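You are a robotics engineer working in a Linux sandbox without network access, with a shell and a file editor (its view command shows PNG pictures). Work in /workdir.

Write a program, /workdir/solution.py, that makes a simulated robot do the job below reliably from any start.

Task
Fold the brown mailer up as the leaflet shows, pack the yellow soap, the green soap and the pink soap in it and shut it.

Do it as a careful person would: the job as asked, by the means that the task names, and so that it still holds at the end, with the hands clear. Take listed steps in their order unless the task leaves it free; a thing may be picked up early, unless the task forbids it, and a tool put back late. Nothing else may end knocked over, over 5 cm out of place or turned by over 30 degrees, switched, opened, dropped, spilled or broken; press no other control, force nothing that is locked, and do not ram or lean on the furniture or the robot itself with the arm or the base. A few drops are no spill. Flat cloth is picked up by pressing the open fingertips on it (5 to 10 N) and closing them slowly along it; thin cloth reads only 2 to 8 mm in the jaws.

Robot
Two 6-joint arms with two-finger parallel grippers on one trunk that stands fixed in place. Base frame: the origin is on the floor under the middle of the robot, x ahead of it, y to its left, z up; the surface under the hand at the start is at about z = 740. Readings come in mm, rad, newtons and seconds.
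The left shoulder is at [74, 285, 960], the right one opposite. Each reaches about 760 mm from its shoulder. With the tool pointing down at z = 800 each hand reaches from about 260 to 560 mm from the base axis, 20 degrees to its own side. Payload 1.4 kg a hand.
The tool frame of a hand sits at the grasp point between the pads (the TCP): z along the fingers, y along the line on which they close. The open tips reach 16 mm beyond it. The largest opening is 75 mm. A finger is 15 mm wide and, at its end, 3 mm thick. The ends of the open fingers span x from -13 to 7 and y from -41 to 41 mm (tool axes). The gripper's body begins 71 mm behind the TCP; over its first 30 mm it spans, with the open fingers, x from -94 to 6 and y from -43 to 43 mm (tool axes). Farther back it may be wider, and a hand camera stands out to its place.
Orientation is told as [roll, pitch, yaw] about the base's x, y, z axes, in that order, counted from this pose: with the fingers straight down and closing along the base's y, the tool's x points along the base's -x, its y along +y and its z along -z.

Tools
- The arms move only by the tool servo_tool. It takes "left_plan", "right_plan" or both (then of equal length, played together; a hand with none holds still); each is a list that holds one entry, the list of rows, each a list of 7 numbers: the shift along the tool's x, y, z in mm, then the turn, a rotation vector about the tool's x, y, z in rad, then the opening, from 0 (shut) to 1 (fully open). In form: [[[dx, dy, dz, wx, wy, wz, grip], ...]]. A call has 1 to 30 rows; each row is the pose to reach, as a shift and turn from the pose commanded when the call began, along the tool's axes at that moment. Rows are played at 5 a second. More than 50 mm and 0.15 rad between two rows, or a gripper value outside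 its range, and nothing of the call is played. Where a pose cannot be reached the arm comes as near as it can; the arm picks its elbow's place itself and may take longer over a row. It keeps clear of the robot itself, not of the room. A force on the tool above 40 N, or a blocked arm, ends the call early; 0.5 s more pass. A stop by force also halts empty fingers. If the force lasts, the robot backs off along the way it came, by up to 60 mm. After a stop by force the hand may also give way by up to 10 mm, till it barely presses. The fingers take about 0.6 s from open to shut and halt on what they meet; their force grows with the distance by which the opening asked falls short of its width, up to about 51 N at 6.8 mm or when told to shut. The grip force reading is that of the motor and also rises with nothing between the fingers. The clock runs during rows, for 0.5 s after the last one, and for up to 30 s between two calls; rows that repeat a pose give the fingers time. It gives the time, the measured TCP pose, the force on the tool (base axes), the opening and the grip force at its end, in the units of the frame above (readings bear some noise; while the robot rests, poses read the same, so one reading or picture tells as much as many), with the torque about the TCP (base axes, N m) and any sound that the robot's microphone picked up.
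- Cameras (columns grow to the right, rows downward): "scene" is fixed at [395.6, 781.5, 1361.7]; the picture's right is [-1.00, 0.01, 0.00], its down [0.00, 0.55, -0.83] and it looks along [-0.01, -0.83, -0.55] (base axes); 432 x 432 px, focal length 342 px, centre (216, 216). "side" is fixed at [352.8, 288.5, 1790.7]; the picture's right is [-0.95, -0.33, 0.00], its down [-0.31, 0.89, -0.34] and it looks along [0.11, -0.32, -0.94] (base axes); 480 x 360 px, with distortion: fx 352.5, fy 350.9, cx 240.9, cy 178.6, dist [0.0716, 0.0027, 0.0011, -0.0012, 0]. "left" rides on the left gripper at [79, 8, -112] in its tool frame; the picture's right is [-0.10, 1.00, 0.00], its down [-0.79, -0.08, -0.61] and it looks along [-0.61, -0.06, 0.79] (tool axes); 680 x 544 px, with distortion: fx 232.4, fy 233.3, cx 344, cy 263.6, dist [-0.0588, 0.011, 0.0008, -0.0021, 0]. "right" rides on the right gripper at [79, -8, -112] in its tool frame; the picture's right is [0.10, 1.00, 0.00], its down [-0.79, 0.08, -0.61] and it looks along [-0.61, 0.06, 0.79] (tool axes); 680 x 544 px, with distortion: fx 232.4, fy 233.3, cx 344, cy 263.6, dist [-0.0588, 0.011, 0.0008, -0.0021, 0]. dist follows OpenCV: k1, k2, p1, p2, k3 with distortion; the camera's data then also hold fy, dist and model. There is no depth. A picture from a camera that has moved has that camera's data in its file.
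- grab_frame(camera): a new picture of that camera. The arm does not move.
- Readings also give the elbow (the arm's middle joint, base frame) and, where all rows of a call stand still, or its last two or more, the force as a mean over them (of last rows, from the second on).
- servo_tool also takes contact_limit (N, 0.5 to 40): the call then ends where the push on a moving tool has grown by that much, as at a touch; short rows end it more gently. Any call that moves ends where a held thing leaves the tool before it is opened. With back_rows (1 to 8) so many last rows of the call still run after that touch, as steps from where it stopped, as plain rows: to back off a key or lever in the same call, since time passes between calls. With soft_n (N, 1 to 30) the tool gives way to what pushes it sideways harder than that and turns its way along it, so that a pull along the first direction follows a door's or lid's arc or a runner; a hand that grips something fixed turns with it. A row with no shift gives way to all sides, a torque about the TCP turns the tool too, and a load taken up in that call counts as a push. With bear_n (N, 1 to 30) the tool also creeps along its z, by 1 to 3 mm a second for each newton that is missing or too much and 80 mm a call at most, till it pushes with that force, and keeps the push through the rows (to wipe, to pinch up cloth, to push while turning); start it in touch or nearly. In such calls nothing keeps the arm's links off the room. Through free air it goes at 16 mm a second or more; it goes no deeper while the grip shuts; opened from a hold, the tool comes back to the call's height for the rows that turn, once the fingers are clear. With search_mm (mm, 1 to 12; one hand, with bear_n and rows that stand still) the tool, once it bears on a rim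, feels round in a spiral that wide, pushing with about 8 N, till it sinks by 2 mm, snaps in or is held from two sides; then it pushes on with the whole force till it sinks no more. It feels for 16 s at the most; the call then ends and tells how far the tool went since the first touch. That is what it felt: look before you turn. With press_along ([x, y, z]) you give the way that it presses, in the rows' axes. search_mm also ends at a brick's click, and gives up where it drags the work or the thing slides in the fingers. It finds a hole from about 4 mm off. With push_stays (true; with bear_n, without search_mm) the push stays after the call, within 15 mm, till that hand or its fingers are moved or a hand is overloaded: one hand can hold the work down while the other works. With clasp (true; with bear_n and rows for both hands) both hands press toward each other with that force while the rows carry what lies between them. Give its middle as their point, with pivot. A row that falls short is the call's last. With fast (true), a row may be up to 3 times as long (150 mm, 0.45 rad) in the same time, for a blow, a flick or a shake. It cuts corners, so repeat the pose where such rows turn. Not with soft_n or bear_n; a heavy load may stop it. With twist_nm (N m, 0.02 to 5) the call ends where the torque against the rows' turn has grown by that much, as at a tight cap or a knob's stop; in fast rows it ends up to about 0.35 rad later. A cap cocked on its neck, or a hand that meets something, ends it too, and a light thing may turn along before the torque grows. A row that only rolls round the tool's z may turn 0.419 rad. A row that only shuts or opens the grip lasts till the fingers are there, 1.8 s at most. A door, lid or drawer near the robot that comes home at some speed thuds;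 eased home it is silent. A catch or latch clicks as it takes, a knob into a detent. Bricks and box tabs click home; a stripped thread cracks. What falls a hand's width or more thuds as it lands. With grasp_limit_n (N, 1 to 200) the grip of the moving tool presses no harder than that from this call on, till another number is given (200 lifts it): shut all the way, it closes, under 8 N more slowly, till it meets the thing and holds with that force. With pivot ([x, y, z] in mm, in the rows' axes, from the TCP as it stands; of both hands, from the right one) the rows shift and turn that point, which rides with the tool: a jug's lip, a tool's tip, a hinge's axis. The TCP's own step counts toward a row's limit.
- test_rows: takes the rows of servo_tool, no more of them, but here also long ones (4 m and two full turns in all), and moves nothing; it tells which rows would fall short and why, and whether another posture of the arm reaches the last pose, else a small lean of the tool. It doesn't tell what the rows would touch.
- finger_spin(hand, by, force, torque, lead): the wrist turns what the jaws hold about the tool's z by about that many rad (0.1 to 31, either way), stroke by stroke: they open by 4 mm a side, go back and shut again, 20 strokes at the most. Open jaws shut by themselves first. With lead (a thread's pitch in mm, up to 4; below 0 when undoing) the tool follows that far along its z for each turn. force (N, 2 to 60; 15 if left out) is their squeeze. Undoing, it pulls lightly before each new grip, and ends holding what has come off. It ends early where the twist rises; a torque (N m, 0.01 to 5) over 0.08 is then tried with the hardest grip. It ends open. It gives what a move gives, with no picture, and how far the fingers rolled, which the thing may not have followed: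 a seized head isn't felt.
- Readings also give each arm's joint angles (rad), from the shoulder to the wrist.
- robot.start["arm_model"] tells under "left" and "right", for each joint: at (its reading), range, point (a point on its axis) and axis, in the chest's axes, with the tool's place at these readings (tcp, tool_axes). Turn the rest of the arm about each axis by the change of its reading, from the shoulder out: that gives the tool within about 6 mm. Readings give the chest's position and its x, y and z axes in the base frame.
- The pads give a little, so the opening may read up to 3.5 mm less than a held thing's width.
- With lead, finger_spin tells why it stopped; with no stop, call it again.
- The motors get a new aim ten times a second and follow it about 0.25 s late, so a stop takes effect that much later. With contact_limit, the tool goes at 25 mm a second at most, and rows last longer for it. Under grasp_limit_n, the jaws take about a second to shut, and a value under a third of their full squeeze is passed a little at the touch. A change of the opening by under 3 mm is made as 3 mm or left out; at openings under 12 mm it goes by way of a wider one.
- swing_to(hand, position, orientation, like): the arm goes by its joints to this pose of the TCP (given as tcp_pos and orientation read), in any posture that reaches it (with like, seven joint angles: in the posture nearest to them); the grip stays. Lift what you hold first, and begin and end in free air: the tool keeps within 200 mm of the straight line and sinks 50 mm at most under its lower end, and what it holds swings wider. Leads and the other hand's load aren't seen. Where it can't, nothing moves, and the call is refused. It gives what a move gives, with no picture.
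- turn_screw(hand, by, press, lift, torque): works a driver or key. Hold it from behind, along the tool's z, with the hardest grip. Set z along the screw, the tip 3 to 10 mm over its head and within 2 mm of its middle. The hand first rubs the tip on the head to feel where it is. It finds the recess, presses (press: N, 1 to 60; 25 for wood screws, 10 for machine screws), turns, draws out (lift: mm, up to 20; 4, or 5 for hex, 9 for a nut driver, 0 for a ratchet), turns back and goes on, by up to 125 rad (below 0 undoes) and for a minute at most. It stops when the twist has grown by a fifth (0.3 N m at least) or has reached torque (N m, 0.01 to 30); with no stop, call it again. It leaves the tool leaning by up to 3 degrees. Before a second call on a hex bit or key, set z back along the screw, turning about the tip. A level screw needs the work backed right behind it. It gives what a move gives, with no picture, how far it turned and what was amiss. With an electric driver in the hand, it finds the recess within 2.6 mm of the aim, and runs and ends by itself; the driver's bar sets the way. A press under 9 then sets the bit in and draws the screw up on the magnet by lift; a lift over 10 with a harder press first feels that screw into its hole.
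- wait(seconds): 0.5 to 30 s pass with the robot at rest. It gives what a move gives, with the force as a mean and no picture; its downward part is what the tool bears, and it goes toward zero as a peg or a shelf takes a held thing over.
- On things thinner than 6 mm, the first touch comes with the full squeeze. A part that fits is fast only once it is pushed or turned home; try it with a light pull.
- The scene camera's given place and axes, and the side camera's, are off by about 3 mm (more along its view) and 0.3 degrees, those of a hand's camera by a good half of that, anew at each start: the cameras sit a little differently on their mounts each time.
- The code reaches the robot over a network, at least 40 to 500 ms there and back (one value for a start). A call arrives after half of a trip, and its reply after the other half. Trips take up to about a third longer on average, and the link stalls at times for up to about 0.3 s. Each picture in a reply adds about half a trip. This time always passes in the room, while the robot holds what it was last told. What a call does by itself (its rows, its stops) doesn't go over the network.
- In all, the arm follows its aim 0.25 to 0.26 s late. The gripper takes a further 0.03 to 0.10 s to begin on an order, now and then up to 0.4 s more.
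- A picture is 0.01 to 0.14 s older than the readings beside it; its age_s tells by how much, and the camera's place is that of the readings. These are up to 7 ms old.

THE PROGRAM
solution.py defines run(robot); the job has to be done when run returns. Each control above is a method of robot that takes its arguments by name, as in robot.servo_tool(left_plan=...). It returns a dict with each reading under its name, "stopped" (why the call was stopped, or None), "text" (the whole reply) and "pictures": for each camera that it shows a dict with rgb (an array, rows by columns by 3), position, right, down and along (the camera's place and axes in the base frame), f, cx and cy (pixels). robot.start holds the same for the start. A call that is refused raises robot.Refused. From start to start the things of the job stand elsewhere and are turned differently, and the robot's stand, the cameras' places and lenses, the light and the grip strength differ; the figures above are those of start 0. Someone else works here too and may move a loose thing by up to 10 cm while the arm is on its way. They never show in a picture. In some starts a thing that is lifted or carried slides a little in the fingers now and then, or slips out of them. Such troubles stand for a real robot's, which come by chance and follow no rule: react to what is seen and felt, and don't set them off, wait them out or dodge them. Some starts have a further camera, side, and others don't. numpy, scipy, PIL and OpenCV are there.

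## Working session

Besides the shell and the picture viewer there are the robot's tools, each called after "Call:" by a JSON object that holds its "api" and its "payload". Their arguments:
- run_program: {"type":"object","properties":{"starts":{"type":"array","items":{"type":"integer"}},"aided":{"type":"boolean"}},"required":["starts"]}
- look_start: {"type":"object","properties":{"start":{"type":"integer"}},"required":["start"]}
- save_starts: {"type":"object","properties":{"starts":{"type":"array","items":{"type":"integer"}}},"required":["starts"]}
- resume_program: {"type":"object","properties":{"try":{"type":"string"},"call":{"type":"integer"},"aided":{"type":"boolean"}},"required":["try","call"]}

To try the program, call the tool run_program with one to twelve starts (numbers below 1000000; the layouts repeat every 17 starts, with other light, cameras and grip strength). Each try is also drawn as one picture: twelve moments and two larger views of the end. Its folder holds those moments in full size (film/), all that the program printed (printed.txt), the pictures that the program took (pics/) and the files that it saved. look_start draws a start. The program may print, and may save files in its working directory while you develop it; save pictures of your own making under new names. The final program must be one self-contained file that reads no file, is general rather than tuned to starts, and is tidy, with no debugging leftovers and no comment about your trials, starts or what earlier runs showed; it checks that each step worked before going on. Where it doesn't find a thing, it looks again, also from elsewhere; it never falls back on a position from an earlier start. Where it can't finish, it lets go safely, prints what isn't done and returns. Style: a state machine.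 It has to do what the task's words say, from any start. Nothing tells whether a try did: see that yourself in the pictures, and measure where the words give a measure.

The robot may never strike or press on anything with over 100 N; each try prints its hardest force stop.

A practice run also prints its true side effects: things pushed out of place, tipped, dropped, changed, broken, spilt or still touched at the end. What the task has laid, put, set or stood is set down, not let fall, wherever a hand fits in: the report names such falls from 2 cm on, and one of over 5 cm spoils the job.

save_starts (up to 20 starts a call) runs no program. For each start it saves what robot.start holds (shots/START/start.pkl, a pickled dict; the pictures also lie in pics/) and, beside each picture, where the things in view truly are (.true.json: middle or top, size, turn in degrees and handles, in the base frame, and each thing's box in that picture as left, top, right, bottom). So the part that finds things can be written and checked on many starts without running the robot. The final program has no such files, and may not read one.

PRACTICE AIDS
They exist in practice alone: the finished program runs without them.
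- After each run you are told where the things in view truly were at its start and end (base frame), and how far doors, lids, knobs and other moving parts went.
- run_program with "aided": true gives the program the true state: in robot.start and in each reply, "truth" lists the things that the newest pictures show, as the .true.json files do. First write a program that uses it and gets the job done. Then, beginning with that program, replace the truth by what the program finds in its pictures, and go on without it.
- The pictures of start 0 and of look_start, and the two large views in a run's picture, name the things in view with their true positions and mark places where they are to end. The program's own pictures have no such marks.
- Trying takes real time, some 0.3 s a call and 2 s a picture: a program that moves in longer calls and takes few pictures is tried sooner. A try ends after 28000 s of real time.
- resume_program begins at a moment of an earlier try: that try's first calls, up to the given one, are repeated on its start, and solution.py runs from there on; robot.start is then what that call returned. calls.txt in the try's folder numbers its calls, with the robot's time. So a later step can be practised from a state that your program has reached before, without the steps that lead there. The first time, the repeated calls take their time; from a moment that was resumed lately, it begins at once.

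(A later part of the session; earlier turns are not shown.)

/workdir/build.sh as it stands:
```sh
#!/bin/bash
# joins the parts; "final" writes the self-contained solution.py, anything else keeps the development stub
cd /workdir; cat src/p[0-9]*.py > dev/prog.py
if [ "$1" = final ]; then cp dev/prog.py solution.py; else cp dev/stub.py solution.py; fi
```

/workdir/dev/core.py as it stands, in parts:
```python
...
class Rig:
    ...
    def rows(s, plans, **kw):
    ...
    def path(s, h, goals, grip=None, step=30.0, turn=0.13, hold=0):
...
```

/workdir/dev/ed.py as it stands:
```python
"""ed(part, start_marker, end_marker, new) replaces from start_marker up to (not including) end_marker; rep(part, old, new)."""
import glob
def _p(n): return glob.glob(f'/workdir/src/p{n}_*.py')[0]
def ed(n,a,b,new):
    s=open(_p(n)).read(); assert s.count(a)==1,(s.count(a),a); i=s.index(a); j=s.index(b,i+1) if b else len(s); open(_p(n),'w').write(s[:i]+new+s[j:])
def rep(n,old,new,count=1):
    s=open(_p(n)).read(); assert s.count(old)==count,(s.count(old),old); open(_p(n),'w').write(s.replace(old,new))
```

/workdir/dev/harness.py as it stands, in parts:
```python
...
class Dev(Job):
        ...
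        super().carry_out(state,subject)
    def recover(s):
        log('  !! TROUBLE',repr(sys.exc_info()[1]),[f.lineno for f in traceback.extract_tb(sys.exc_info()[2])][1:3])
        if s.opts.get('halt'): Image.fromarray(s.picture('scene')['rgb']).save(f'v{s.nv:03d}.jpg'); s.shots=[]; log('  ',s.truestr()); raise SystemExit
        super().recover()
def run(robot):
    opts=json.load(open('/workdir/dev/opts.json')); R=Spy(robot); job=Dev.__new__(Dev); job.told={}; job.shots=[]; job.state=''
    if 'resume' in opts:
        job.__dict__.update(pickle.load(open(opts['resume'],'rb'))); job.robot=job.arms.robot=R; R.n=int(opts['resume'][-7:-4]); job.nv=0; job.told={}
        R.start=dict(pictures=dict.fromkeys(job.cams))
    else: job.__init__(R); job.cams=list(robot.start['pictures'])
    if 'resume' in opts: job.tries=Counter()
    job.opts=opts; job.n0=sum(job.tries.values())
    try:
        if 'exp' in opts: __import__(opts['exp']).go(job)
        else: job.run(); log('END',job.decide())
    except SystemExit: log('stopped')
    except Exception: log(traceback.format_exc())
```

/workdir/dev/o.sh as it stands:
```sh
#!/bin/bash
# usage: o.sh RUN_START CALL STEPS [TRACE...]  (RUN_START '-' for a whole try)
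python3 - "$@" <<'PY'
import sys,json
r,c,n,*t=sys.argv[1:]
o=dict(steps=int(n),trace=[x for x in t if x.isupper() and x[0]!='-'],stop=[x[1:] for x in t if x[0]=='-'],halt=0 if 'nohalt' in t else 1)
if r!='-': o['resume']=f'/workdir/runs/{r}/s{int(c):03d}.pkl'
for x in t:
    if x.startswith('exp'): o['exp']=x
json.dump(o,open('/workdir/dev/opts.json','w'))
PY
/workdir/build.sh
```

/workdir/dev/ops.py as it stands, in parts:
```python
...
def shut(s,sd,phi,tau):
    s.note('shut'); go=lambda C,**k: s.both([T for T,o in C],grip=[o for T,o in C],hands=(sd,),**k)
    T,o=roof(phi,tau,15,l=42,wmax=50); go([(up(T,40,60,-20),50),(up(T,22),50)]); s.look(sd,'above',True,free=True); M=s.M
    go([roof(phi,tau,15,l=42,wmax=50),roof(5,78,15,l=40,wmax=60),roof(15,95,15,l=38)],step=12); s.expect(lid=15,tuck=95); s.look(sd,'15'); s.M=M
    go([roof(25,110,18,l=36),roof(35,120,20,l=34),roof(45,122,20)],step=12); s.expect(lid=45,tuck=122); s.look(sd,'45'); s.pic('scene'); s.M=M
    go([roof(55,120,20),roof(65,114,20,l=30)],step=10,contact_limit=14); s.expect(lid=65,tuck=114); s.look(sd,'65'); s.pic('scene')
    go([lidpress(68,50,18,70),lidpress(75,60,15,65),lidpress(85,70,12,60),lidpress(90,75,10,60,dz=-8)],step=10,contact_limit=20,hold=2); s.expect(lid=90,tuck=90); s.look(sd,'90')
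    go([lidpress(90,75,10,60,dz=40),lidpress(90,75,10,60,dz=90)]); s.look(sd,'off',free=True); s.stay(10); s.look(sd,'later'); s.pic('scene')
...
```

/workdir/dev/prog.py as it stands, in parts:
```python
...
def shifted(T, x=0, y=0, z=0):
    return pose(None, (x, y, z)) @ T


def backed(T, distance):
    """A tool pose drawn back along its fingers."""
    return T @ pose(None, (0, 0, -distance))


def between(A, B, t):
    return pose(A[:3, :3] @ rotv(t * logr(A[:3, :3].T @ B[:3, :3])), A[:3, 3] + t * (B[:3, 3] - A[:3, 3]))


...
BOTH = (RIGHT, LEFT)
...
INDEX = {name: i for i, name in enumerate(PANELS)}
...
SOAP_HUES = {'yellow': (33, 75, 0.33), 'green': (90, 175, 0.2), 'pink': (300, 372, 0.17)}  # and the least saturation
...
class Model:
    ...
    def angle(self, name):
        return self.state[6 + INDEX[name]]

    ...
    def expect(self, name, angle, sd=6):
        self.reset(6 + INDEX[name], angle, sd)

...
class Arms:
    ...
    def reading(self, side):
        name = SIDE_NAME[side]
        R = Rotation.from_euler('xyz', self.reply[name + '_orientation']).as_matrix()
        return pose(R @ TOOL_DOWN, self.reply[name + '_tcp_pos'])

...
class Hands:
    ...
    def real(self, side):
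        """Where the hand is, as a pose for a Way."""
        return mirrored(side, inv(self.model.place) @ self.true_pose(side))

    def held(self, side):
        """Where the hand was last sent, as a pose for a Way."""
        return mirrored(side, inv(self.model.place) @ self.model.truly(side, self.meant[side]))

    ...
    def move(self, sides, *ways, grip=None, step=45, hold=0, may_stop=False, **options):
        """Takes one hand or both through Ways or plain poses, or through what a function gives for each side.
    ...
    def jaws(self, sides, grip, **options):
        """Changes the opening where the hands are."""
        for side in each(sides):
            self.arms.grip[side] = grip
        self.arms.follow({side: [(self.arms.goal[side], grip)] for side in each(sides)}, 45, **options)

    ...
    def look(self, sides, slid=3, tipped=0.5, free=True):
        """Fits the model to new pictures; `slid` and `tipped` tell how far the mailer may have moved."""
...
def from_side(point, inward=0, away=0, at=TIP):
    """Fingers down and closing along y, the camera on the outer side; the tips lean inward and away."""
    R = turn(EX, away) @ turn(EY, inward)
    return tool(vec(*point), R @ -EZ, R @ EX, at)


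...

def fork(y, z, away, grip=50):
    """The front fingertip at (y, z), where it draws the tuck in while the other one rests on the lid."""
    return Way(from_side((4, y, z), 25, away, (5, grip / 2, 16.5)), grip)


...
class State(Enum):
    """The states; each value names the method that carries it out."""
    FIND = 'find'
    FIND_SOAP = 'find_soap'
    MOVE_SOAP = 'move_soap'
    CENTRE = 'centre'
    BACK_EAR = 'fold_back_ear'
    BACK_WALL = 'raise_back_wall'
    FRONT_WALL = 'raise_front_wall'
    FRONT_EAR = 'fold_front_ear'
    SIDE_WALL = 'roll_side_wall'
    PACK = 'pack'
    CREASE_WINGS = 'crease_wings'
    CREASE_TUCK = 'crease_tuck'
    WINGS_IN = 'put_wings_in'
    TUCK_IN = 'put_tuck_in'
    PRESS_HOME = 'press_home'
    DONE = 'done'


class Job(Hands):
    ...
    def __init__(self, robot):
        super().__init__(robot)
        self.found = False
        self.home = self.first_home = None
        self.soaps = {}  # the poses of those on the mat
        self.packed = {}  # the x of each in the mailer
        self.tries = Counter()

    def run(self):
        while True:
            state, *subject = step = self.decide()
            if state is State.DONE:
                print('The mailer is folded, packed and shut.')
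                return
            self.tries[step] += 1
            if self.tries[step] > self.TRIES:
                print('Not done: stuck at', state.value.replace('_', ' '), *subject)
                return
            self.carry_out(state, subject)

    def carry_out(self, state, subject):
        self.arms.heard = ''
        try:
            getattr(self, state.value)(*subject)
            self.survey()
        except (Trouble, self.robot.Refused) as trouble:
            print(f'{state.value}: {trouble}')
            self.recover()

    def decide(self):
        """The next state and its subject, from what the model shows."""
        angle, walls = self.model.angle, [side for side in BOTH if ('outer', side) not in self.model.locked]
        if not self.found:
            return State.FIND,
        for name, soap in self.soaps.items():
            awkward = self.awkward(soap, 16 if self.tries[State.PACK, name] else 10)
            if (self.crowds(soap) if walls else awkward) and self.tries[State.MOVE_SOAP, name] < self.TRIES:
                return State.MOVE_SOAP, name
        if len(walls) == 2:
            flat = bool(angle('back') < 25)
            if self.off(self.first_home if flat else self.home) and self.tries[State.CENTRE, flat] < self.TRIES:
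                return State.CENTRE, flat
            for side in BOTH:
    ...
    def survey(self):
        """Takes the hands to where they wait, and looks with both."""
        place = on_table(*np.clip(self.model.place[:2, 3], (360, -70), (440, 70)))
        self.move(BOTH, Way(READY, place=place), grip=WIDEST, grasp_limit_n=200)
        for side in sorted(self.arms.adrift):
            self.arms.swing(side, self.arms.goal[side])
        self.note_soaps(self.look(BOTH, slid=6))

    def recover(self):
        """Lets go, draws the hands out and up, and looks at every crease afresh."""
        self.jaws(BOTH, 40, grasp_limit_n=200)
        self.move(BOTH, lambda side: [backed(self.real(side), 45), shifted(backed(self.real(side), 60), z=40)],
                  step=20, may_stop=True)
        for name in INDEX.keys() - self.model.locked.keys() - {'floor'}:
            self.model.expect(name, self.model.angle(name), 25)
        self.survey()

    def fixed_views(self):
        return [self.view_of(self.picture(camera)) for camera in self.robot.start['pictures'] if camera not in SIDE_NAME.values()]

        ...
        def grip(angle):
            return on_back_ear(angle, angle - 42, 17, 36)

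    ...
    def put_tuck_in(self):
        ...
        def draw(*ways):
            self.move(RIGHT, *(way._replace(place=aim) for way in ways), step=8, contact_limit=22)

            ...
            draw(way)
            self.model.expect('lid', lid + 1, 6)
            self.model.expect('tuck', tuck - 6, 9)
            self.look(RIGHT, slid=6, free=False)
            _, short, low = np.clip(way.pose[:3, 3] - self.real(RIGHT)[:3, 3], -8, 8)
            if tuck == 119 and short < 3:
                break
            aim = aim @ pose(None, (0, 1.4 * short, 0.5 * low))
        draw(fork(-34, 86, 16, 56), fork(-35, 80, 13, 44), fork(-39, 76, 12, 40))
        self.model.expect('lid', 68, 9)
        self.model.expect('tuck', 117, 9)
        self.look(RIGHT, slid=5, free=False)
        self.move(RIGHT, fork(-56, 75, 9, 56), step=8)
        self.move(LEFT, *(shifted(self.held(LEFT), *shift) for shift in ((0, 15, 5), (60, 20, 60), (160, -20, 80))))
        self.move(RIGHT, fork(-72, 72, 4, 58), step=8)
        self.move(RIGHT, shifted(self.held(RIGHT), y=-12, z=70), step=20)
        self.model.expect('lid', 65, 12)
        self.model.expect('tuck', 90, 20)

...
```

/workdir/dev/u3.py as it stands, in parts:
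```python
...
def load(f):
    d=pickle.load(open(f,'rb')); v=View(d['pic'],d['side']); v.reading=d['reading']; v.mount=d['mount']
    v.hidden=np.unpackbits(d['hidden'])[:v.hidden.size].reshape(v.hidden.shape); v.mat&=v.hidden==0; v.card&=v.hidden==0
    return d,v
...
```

Call:
{"api": "resume_program", "payload": {"try": "101_start3", "call": 452, "aided": true}}

```text
start 3: the program ran to its end; ended at 837 s after 41 calls; force stops 0; side effects: none; picture: runs/102_start3/film.png
truly, at the start (base frame, mm): brown mailer middle [288.0, -18.0, 741.0], turned -116.0 degrees; yellow soap middle [309.0, 285.0, 748.0], turned -110.0 degrees; brown mailer inside top [292.0, -20.0, 743.0], turned -116.0 degrees; green soap middle [285.0, -373.0, 748.0], turned -63.0 degrees; pink soap middle [374.0, -386.0, 748.0], turned -96.0 degrees; brown mailer front wall middle [214.0, 18.0, 741.0], turned to 0.0 degrees (shut 90.0, open 0.0); brown mailer right lid wing middle [389.0, -188.0, 741.0], turned to 0.0 degrees (shut 90.0, open 0.0); brown mailer back wall middle [363.0, -54.0, 741.0], turned to -0.0 degrees (shut 90.0, open 0.0); brown mailer left front ear middle [265.0, 123.0, 741.0], turned to -0.0 degrees (shut 90.0, open 0.0); brown mailer left outer wall middle [344.0, 99.0, 741.0], turned to -0.0 degrees (shut 90.0, open 0.0); brown mailer right back ear middle [311.0, -159.0, 741.0], turned to 0.0 degrees (shut 90.0, open 0.0); brown mailer left back ear middle [413.0, 53.0, 741.0], turned to 0.0 degrees (shut 90.0, open 0.0); brown mailer right front ear middle [164.0, -89.0, 741.0], turned to -0.0 degrees (shut 90.0, open 0.0); brown mailer left wall top middle [359.0, 131.0, 741.0], turned to -0.0 degrees (shut 90.0, open 0.0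); brown mailer right outer wall middle [232.0, -135.0, 741.0], turned to -0.0 degrees (shut 90.0, open 0.0); brown mailer right inner wall middle [202.0, -197.0, 741.0], turned to -0.0 degrees (shut 90.0, open 0.0)
truly, at the end (base frame, mm): brown mailer left wall top middle [392.0, 63.0, 805.0], turned to 81.6 degrees (shut 90.0, open 0.0); brown mailer right wall top middle [409.0, -126.0, 805.0], turned to 82.5 degrees (shut 90.0, open 0.0); brown mailer left outer wall middle [392.0, 67.0, 773.0], turned to 89.6 degrees (shut 90.0, open 0.0); brown mailer left lid wing middle [394.0, 56.0, 779.0], turned to 89.1 degrees (shut 90.0, open 0.0); brown mailer left inner wall middle [392.0, 60.0, 775.0], turned to 97.6 degrees (shut 90.0, open 0.0); brown mailer right lid wing middle [410.0, -118.0, 779.0], turned to 89.1 degrees (shut 90.0, open 0.0); brown mailer right outer wall middle [409.0, -130.0, 773.0], turned to 89.6 degrees (shut 90.0, open 0.0); brown mailer right inner wall middle [409.0, -122.0, 775.0], turned to 96.8 degrees (shut 90.0, open 0.0); brown mailer lid middle [401.0, -31.0, 802.0], turned to 91.5 degrees (shut 90.0, open 0.0); brown mailer front wall middle [349.0, -36.0, 773.0], turned to 89.2 degrees (shut 90.0, open 0.0); brown mailer tuck flap middle [352.0, -36.0, 772.0], turned to 88.1 degrees (shut 90.0, open 0.0); brown mailer back wall middle [451.0, -27.0, 773.0], turned to 91.2 degrees (shut 90.0, open 0.0); mailer leaflet middle [689.0, 64.0, 873.0], turned -85.0 degrees
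truly, parts that move: brown mailer front wall turns from 90 (shut) to 0 (open) degrees: 0 at the start, 0 to 89.5 on the way, 89.2 at the end; brown mailer right lid wing turns from 90 (shut) to 0 (open) degrees: 0 at the start, 0 to 89.1 on the way, 89.1 at the end; brown mailer back wall turns from 90 (shut) to 0 (open) degrees: -0 at the start, -0 to 91.2 on the way, 91.2 at the end; brown mailer left front ear turns from 90 (shut) to 0 (open) degrees: -0 at the start, -0 to 89.5 on the way, 89.5 at the end; brown mailer left outer wall turns from 90 (shut) to 0 (open) degrees: -0 at the start, -0 to 89.6 on the way, 89.6 at the end; brown mailer right back ear turns from 90 (shut) to 0 (open) degrees: 0 at the start, 0 to 0 on the way, 0 at the end; brown mailer left back ear turns from 90 (shut) to 0 (open) degrees: 0 at the start, 0 to 89.5 on the way, 89.5 at the end; brown mailer right front ear turns from 90 (shut) to 0 (open) degrees: -0 at the start, -0 to 89.5 on the way, 89.5 at the end
The mailer is folded, packed and shut.
```

```bash
cd /workdir && cat runs/102_start3/log.txt
```

```text
== TUCK_IN [] call 452 t=766
  put_tuck_in  v0 L[-1 78 75] lag5 jump3 ag66 st3 box(402,-31,-90) lid=47 tuck=60 wL=88 wR=88
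  put_tuck_in  v1 R[  0 -36 155] lag1 jump1 ag62 st1 box(402,-31,-90)
  put_tuck_in  v2 R[  1 -28 115] lag4 jump4 ag63 st2 box(404,-31,-90) tuck=82
  put_tuck_in  v3 R[  1 -16 104] lag9 jump5 ag66 st6 box(409,-32,-89) tuck=99
  put_tuck_in  v4 R[  1  -6 100] lag13 jump4 ag64 st8 box(413,-32,-87) tuck=112
  put_tuck_in  v5 R[  1   1 100] lag13 jump1 ag67 st4 box(414,-33,-86) tuck=120
  put_tuck_in  v6 R[ 0 -2 88] lag4 jump4 ag67 st9 box(414,-33,-85) lid=51 tuck=138~117
  survey  v7 R[157 -31 170] lag3 jump11 v8 L[165   3 169] lag5 jump13 ag68/81 st11 box(400,-31,-85) lid=66 tuck=105~98 wL=88 wR=89
== PRESS_HOME [] call 484 t=817
  press_home  v9 R[ -1 -19 116] lag2 jump3 ag73 st2 box(400,-31,-85) tuck=105~98
  survey  v10 R[158 -39 173] lag1 jump2 v11 L[166  -9 168] lag4 jump2 ag63/64 st6 box(400,-31,-85) lid=92 tuck=88 wL=89 wR=89
END (<State.DONE: 'done'>,)
```

```bash
cd /workdir && cat > /tmp/e1.py <<'E'
import sys; sys.path.insert(0,'/workdir/dev')
from ed import *
ed(6,'        draw(fork(-34, 86, 16, 56)',"        self.move(LEFT, *(shifted(self.held(LEFT), *shift)",'''        aim = between(aim, self.model.place, 0.3)
        draw(fork(-34, 88, 16, 56), fork(-35, 85, 13, 42))
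        self.model.expect('lid', 52, 7)
        self.model.expect('tuck', 128, 10)
        self.look(RIGHT, slid=5, free=False)
        self.move(RIGHT, fork(-40, 76, 12, 40), fork(-44, 73, 11, 42), fork(-58, 74, 9, 56), step=8)
''')
E
python3 /tmp/e1.py && dev/o.sh 102_start3 452 3 TUCK_IN
```

```text
(no output)
```

Call:
{"api": "resume_program", "payload": {"try": "102_start3", "call": 452, "aided": true}}

```text
start 3: the program ran to its end; ended at 815 s after 38 calls; force stops 0; side effects: order box lid is still touched; order box flap is still touched; picture: runs/103_start3/film.png
truly, at the start (base frame, mm): brown mailer middle [288.0, -18.0, 741.0], turned -116.0 degrees; yellow soap middle [309.0, 285.0, 748.0], turned -110.0 degrees; brown mailer inside top [292.0, -20.0, 743.0], turned -116.0 degrees; green soap middle [285.0, -373.0, 748.0], turned -63.0 degrees; pink soap middle [374.0, -386.0, 748.0], turned -96.0 degrees; brown mailer front wall middle [214.0, 18.0, 741.0], turned to 0.0 degrees (shut 90.0, open 0.0); brown mailer right lid wing middle [389.0, -188.0, 741.0], turned to 0.0 degrees (shut 90.0, open 0.0); brown mailer back wall middle [363.0, -54.0, 741.0], turned to -0.0 degrees (shut 90.0, open 0.0); brown mailer left front ear middle [265.0, 123.0, 741.0], turned to -0.0 degrees (shut 90.0, open 0.0); brown mailer left outer wall middle [344.0, 99.0, 741.0], turned to -0.0 degrees (shut 90.0, open 0.0); brown mailer right back ear middle [311.0, -159.0, 741.0], turned to 0.0 degrees (shut 90.0, open 0.0); brown mailer left back ear middle [413.0, 53.0, 741.0], turned to 0.0 degrees (shut 90.0, open 0.0); brown mailer right front ear middle [164.0, -89.0, 741.0], turned to -0.0 degrees (shut 90.0, open 0.0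); brown mailer left wall top middle [359.0, 131.0, 741.0], turned to -0.0 degrees (shut 90.0, open 0.0); brown mailer right outer wall middle [232.0, -135.0, 741.0], turned to -0.0 degrees (shut 90.0, open 0.0); brown mailer right inner wall middle [202.0, -197.0, 741.0], turned to -0.0 degrees (shut 90.0, open 0.0)
truly, at the end (base frame, mm): brown mailer middle [412.0, -33.0, 741.0], turned -84.0 degrees; brown mailer tuck flap middle [369.0, -37.0, 823.0], turned to 106.5 degrees (shut 90.0, open 0.0); brown mailer lid middle [418.0, -32.0, 828.0], turned to 61.2 degrees (shut 90.0, open 0.0); brown mailer front wall middle [361.0, -38.0, 773.0], turned to 89.5 degrees (shut 90.0, open 0.0); brown mailer left wall top middle [403.0, 62.0, 805.0], turned to 81.6 degrees (shut 90.0, open 0.0); brown mailer right lid wing middle [416.0, -120.0, 807.0], turned to 88.4 degrees (shut 90.0, open 0.0); brown mailer left lid wing middle [399.0, 54.0, 807.0], turned to 88.4 degrees (shut 90.0, open 0.0); brown mailer right wall top middle [422.0, -127.0, 805.0], turned to 82.5 degrees (shut 90.0, open 0.0); brown mailer back wall middle [463.0, -28.0, 773.0], turned to 91.2 degrees (shut 90.0, open 0.0); brown mailer left inner wall middle [403.0, 58.0, 775.0], turned to 97.6 degrees (shut 90.0, open 0.0); brown mailer right inner wall middle [421.0, -124.0, 775.0], turned to 96.8 degrees (shut 90.0, open 0.0); brown mailer left outer wall middle [403.0, 65.0, 773.0], turned to 89.6 degrees (shut 90.0, open 0.0); brown mailer right front ear middle [393.0, -130.0, 772.0], turned to 89.5 degrees (shut 90.0, open 0.0); brown mailer right outer wall middle [422.0, -131.0, 773.0], turned to 89.6 degrees (shut 90.0, open 0.0); mailer leaflet middle [689.0, 64.0, 873.0], turned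 -85.0 degrees
truly, parts that move: brown mailer front wall turns from 90 (shut) to 0 (open) degrees: 0 at the start, 0 to 89.5 on the way, 89.5 at the end; brown mailer right lid wing turns from 90 (shut) to 0 (open) degrees: 0 at the start, 0 to 88.4 on the way, 88.4 at the end; brown mailer back wall turns from 90 (shut) to 0 (open) degrees: -0 at the start, -0 to 91.2 on the way, 91.2 at the end; brown mailer left front ear turns from 90 (shut) to 0 (open) degrees: -0 at the start, -0 to 89.5 on the way, 89.5 at the end; brown mailer left outer wall turns from 90 (shut) to 0 (open) degrees: -0 at the start, -0 to 89.6 on the way, 89.6 at the end; brown mailer right back ear turns from 90 (shut) to 0 (open) degrees: 0 at the start, 0 to 0 on the way, 0 at the end; brown mailer left back ear turns from 90 (shut) to 0 (open) degrees: 0 at the start, 0 to 89.5 on the way, 89.5 at the end; brown mailer right front ear turns from 90 (shut) to 0 (open) degrees: -0 at the start, -0 to 89.5 on the way, 89.5 at the end
```

```bash
cd /workdir && tail -22 runs/103_start3/log.txt
```

```text
  File "/workdir/dev/prog.py", line 1241, in run
    self.carry_out(state, subject)
    ~~~~~~~~~~~~~~^^^^^^^^^^^^^^^^
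  File "/workdir/dev/harness.py", line 72, in carry_out
    super().carry_out(state,subject)
    ~~~~~~~~~~~~~~~~~^^^^^^^^^^^^^^^
  File "/workdir/dev/prog.py", line 1246, in carry_out
    getattr(self, state.value)(*subject)
    ~~~~~~~~~~~~~~~~~~~~~~~~~~^^^^^^^^^^
  File "/workdir/dev/prog.py", line 1832, in put_tuck_in
    self.move(LEFT, *(shifted(self.held(LEFT), *shift) for shift in ((0, 15, 5), (60, 20, 60), (160, -20, 80))))
    ~~~~~~~~~^^^^^^^^^^^^^^^^^^^^^^^^^^^^^^^^^^^^^^^^^^^^^^^^^^^^^^^^^^^^^^^^^^^^^^^^^^^^^^^^^^^^^^^^^^^^^^^^^^^
  File "/workdir/dev/harness.py", line 57, in move
    try: return super().move(sides,*w,**k)
                ~~~~~~~~~~~~^^^^^^^^^^^^^^
  File "/workdir/dev/prog.py", line 1027, in move
    ended = self.arms.follow(paths, step, **options)
  File "/workdir/dev/prog.py", line 956, in follow
    if not left or rows[RIGHT if left[2] == 'right' else LEFT][done - 1][1] == 0:
                   ~~~~^^^^^^^^^^^^^^^^^^^^^^^^^^^^^^^^^^^^^^^
KeyError: 1
```

View /workdir/runs/103_start3/film.png

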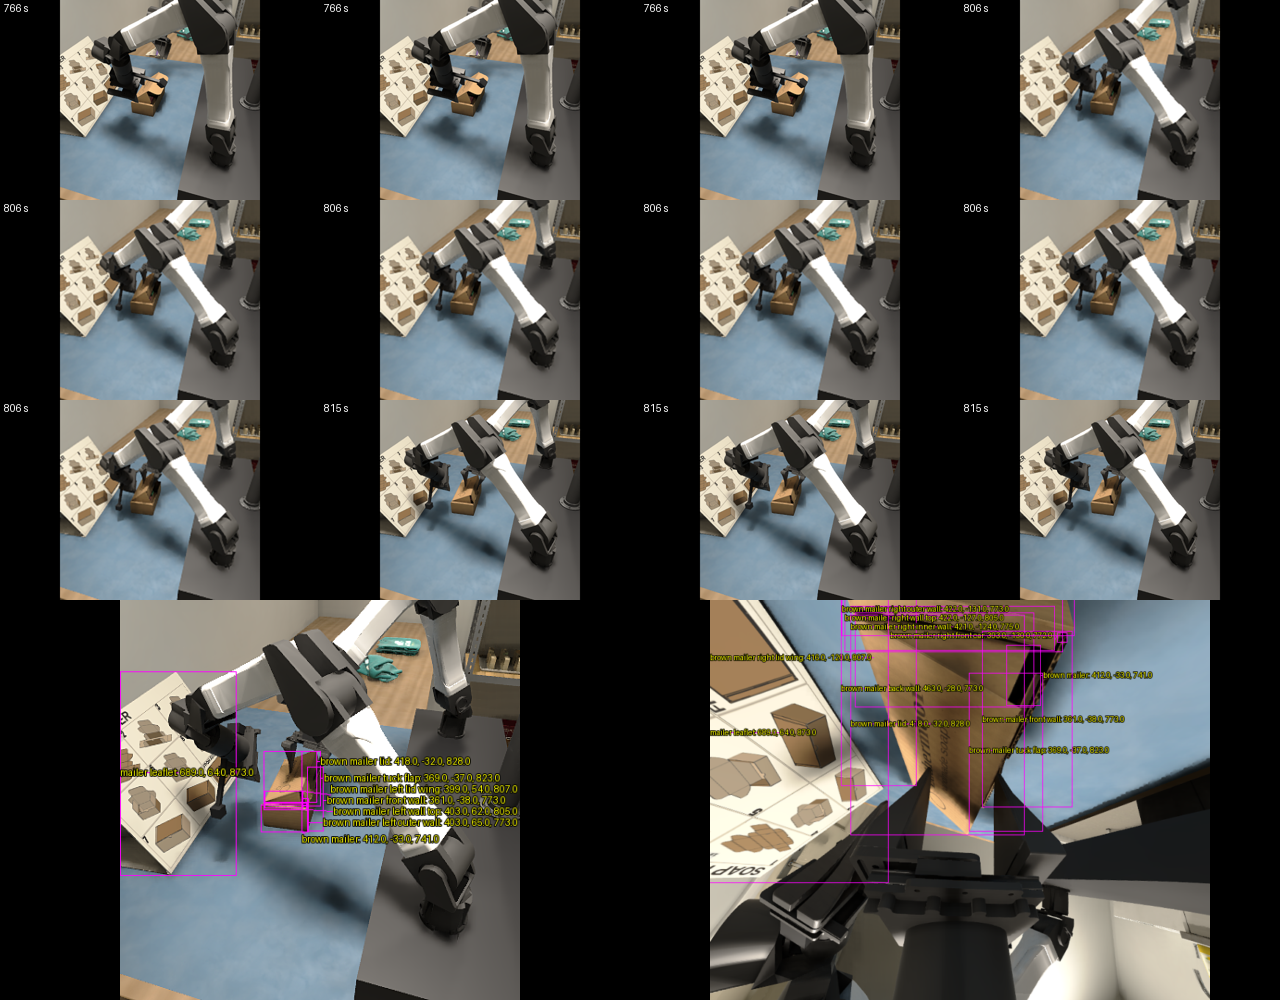

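```bash
cd /workdir && grep -v "^  File\|^    [a-z~^]" runs/103_start3/log.txt | tail -16
```

```text
  put_tuck_in  v10 R[  0 -17 104] lag9 jump6 ag66 st5 box(409,-32,-89)
     L1806 v11 R[ 2 -2 99] F[ 4 -7  2] w70 box(413,-32,-86) tuck=111 feL=90
  put_tuck_in  v12 R[  1  -6 100] lag14 jump4 ag66 st8 box(413,-32,-86)
     L1806 v13 R[  2   2 101] F[ 2 -7  1] w70 box(415,-33,-85) tuck=120
  put_tuck_in  v14 R[  1   0 101] lag14 jump2 ag67 st4 box(415,-33,-85)
     L1806 v15 R[ 0 -7 95] F[ 1 -3  5] w42 box(416,-33,-84) tuck=128
  put_tuck_in  v16 R[ 0 -7 95] lag4 jump1 ag67 st4 box(416,-33,-84)
     L1831 v17 R[ -2 -22  84] F[1 0 2] w56 box(413,-32,-84) tuck=107 lid=61
     > 489 stopped in row 4 (right hand): the held thing left the tool; the commanded pose is now the measured one
     L1832 v18 L[ 65  59 105] F[0 1 0] w0 box(412,-33,-84)
Traceback (most recent call last):
KeyError: 1
```

```bash
cd /workdir && cat > /tmp/e1.py <<'E'
import sys; sys.path.insert(0,'/workdir/dev')
from ed import *
rep(4,'''                left = re.search(r'row (\\d+) \\((\\w+) hand\\): the held thing left', ended)
                done = int(left[1]) if left else 0
                if not left or rows[RIGHT if left[2] == 'right' else LEFT][done - 1][1] == 0:
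                    self.goal |= {side: self.reading(side) for side in paths}
                    return ended
                self.grip |= {side: part[done - 1][1] for side, part in rows.items()}  # open fingers only brushed past
''','''                lost = re.search(r'row (\\d+) \\((\\w+) hand\\): the held thing left', ended)
                if lost:
                    done = int(lost[1])
                    self.grip |= {side: part[done - 1][1] for side, part in rows.items()}
                if not lost or self.grip[RIGHT if lost[2] == 'right' else LEFT] == 0:  # open fingers lose nothing
                    self.goal |= {side: self.reading(side) for side in paths}
                    return ended
''')
rep(5,'''def fork(y, z, away, grip=50):
    """The front fingertip at (y, z), where it draws the tuck in while the other one rests on the lid."""
    return Way(from_side((4, y, z), 25, away, (5, grip / 2, 16.5)), grip)
''','''def fork(y, z, away, grip, press=0):
    """The front fingertip at (y, z), where it draws the tuck in; the other one may press on the lid."""
    return Way(from_side((4, y, z), 25, away, (5, grip / 2, 16.5)), grip, -press * vec(0, 0.4, 1))
''')
rep(6,"fork(-40, 76, 12, 40), fork(-44, 73, 11, 42), fork(-58, 74, 9, 56), step=8)","fork(-40, 76, 12, 40, 3), fork(-44, 73, 11, 42, 5), fork(-58, 74, 9, 56, 5), step=8)")
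rep(6,"fork(-72, 72, 4, 58), step=8)","fork(-72, 72, 4, 58, 5), step=8)")
E
python3 /tmp/e1.py && dev/o.sh 103_start3 452 3 TUCK_IN
```

```text
(no output)
```

Call:
{"api": "resume_program", "payload": {"try": "103_start3", "call": 452, "aided": true}}

```text
start 3: the program ran to its end; ended at 845 s after 56 calls; force stops 0; side effects: none; picture: runs/104_start3/film.png
truly, at the start (base frame, mm): brown mailer middle [288.0, -18.0, 741.0], turned -116.0 degrees; yellow soap middle [309.0, 285.0, 748.0], turned -110.0 degrees; brown mailer inside top [292.0, -20.0, 743.0], turned -116.0 degrees; green soap middle [285.0, -373.0, 748.0], turned -63.0 degrees; pink soap middle [374.0, -386.0, 748.0], turned -96.0 degrees; brown mailer front wall middle [214.0, 18.0, 741.0], turned to 0.0 degrees (shut 90.0, open 0.0); brown mailer right lid wing middle [389.0, -188.0, 741.0], turned to 0.0 degrees (shut 90.0, open 0.0); brown mailer back wall middle [363.0, -54.0, 741.0], turned to -0.0 degrees (shut 90.0, open 0.0); brown mailer left front ear middle [265.0, 123.0, 741.0], turned to -0.0 degrees (shut 90.0, open 0.0); brown mailer left outer wall middle [344.0, 99.0, 741.0], turned to -0.0 degrees (shut 90.0, open 0.0); brown mailer right back ear middle [311.0, -159.0, 741.0], turned to 0.0 degrees (shut 90.0, open 0.0); brown mailer left back ear middle [413.0, 53.0, 741.0], turned to 0.0 degrees (shut 90.0, open 0.0); brown mailer right front ear middle [164.0, -89.0, 741.0], turned to -0.0 degrees (shut 90.0, open 0.0); brown mailer left wall top middle [359.0, 131.0, 741.0], turned to -0.0 degrees (shut 90.0, open 0.0); brown mailer right outer wall middle [232.0, -135.0, 741.0], turned to -0.0 degrees (shut 90.0, open 0.0); brown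 mailer right inner wall middle [202.0, -197.0, 741.0], turned to -0.0 degrees (shut 90.0, open 0.0)
truly, at the end (base frame, mm): brown mailer left wall top middle [397.0, 61.0, 805.0], turned to 81.6 degrees (shut 90.0, open 0.0); brown mailer right wall top middle [411.0, -129.0, 805.0], turned to 82.5 degrees (shut 90.0, open 0.0); brown mailer left outer wall middle [396.0, 64.0, 773.0], turned to 89.6 degrees (shut 90.0, open 0.0); brown mailer left lid wing middle [399.0, 53.0, 779.0], turned to 89.1 degrees (shut 90.0, open 0.0); brown mailer left inner wall middle [397.0, 57.0, 775.0], turned to 97.6 degrees (shut 90.0, open 0.0); brown mailer right lid wing middle [412.0, -121.0, 779.0], turned to 89.1 degrees (shut 90.0, open 0.0); brown mailer right outer wall middle [412.0, -133.0, 773.0], turned to 89.6 degrees (shut 90.0, open 0.0); brown mailer right inner wall middle [411.0, -126.0, 775.0], turned to 96.8 degrees (shut 90.0, open 0.0); brown mailer lid middle [404.0, -34.0, 802.0], turned to 91.5 degrees (shut 90.0, open 0.0); brown mailer front wall middle [352.0, -38.0, 773.0], turned to 89.2 degrees (shut 90.0, open 0.0); brown mailer tuck flap middle [355.0, -38.0, 772.0], turned to 88.1 degrees (shut 90.0, open 0.0); brown mailer back wall middle [455.0, -30.0, 773.0], turned to 91.2 degrees (shut 90.0, open 0.0); mailer leaflet middle [689.0, 64.0, 873.0], turned -85.0 degrees
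truly, parts that move: brown mailer front wall turns from 90 (shut) to 0 (open) degrees: 0 at the start, 0 to 89.5 on the way, 89.2 at the end; brown mailer right lid wing turns from 90 (shut) to 0 (open) degrees: 0 at the start, 0 to 89.1 on the way, 89.1 at the end; brown mailer back wall turns from 90 (shut) to 0 (open) degrees: -0 at the start, -0 to 91.2 on the way, 91.2 at the end; brown mailer left front ear turns from 90 (shut) to 0 (open) degrees: -0 at the start, -0 to 89.5 on the way, 89.5 at the end; brown mailer left outer wall turns from 90 (shut) to 0 (open) degrees: -0 at the start, -0 to 89.6 on the way, 89.6 at the end; brown mailer right back ear turns from 90 (shut) to 0 (open) degrees: 0 at the start, 0 to 0 on the way, 0 at the end; brown mailer left back ear turns from 90 (shut) to 0 (open) degrees: 0 at the start, 0 to 89.5 on the way, 89.5 at the end; brown mailer right front ear turns from 90 (shut) to 0 (open) degrees: -0 at the start, -0 to 89.5 on the way, 89.5 at the end
The mailer is folded, packed and shut.
```

```bash
cd /workdir && tail -16 runs/104_start3/log.txt
```

```text
     L1807 v11 R[ 3 -2 99] F[ 3 -7  2] w70 box(413,-32,-87) tuck=109
  put_tuck_in  v12 R[ 2 -8 99] lag14 jump6 ag63 st9 box(413,-32,-86)
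     L1807 v13 R[  2   2 101] F[ 2 -7  1] w70 box(415,-33,-85) lid=48 tuck=120 feL=90
  put_tuck_in  v14 R[  1   1 101] lag14 jump2 ag65 st4 box(415,-32,-85)
     L1807 v15 R[-1 -7 95] F[ 3 -6  4] w42 box(416,-33,-84) tuck=128
  put_tuck_in  v16 R[ 0 -6 96] lag3 jump1 ag62 st5 box(416,-33,-84)
     L1832 v17 R[ -1 -32  80] F[ 1 -1  2] w56 box(407,-34,-86) tuck=104 lid=69
     L1833 v18 L[165  21 132] F[-1  3 -1] w0 box(406,-34,-86)
     L1834 v19 R[ -1 -39  75] F[ 1 -2  4] w59 box(406,-34,-86) lid=75 tuck=102
     L1835 v20 R[  0 -53 144] F[ 0  1 -2] w59 box(404,-34,-86)
     L1294 v21 R[159 -41 169] F[0 1 1] w75 L[165  -8 170] F[-1  4  1] w75 box(404,-34,-86)
  survey  v22 R[157 -28 171] lag2 jump14 v23 L[164   1 171] lag4 jump8 ag72/79 st13 box(404,-34,-86) lid=75 tuck=101~95 wL=89 wR=89
== PRESS_HOME [] call 499 t=825
  press_home  v24 R[ -1 -23 102] lag2 jump5 ag75 st3 box(404,-34,-86) tuck=101~95
  survey  v25 R[158 -39 173] lag1 jump2 v26 L[166 -12 168] lag4 jump3 ag64/66 st6 box(404,-34,-86) lid=92 tuck=88 wL=89 wR=89
END (<State.DONE: 'done'>,)
```

```bash
cd /workdir && cat > /tmp/e1.py <<'E'
import sys; sys.path.insert(0,'/workdir/dev')
from ed import *
ed(6,'    def run(self):','    def decide(self):','''    def run(self):
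        state, *subject = step = self.decide()
        while state is not State.DONE and self.tries[step] < self.TRIES:
            self.tries[step] += 1
            self.carry_out(state, subject)
            state, *subject = step = self.decide()
        print('The mailer is folded, packed and shut.' if state is State.DONE else f'Not done: {self.left_to_do()}.')

    def carry_out(self, state, subject):
        self.arms.heard = ''
        try:
            getattr(self, state.value)(*subject)
            self.survey()
        except (Trouble, self.robot.Refused) as trouble:
            self.note_trouble(state, trouble)
        else:
            self.troubled = False
            del self.tries[State.RECOVER, ]

    def note_trouble(self, state, trouble):
        print(f'Trouble in {state.name}: {trouble}')
        self.troubled = True

    def left_to_do(self):
        folding = ['folding the walls'] * any(('outer', side) not in self.model.locked for side in BOTH)
        packing = [f'packing the {name} soap' for name in SOAP_HUES if name not in self.packed]
        return ', '.join(folding + packing + ['shutting the lid'])

''')
rep(6,'''        if not self.found:
            return State.FIND,
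''','''        if self.troubled:
            return State.RECOVER,
        if not self.found:
            return State.FIND,
''')
rep(6,"    FIND = 'find'\n","    RECOVER = 'recover'\n    FIND = 'find'\n")
rep(6,"        self.found = False\n","        self.found = self.troubled = False\n")
ed(6,'    def recover(self):','    def fixed_views(self):','''    def recover(self):
        """Lets go, draws the hands out and up, and doubts every crease that is not locked."""
        for side in list(self.load):
            self.load.pop(side)
        self.jaws(BOTH, 40, grasp_limit_n=200)
        self.move(BOTH, lambda side: [backed(self.real(side), 45), shifted(backed(self.real(side), 60), z=40)],
                  step=20, may_stop=True)
        for name in INDEX.keys() - self.model.locked.keys() - {'floor'}:
            self.model.expect(name, self.model.angle(name), 25)

''')
s=open('/workdir/dev/harness.py').read()
s=s.replace("    def recover(s):","    def note_trouble(s,state,trouble):").replace("        super().recover()","        super().note_trouble(state,trouble)")
s=s.replace("    if 'resume' in opts: job.tries=Counter()","    if 'resume' in opts: job.tries=Counter(); job.troubled=getattr(job,'troubled',False)")
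open('/workdir/dev/harness.py','w').write(s)
E
python3 /tmp/e1.py && dev/o.sh - 0 99
```

```text
(no output)
```

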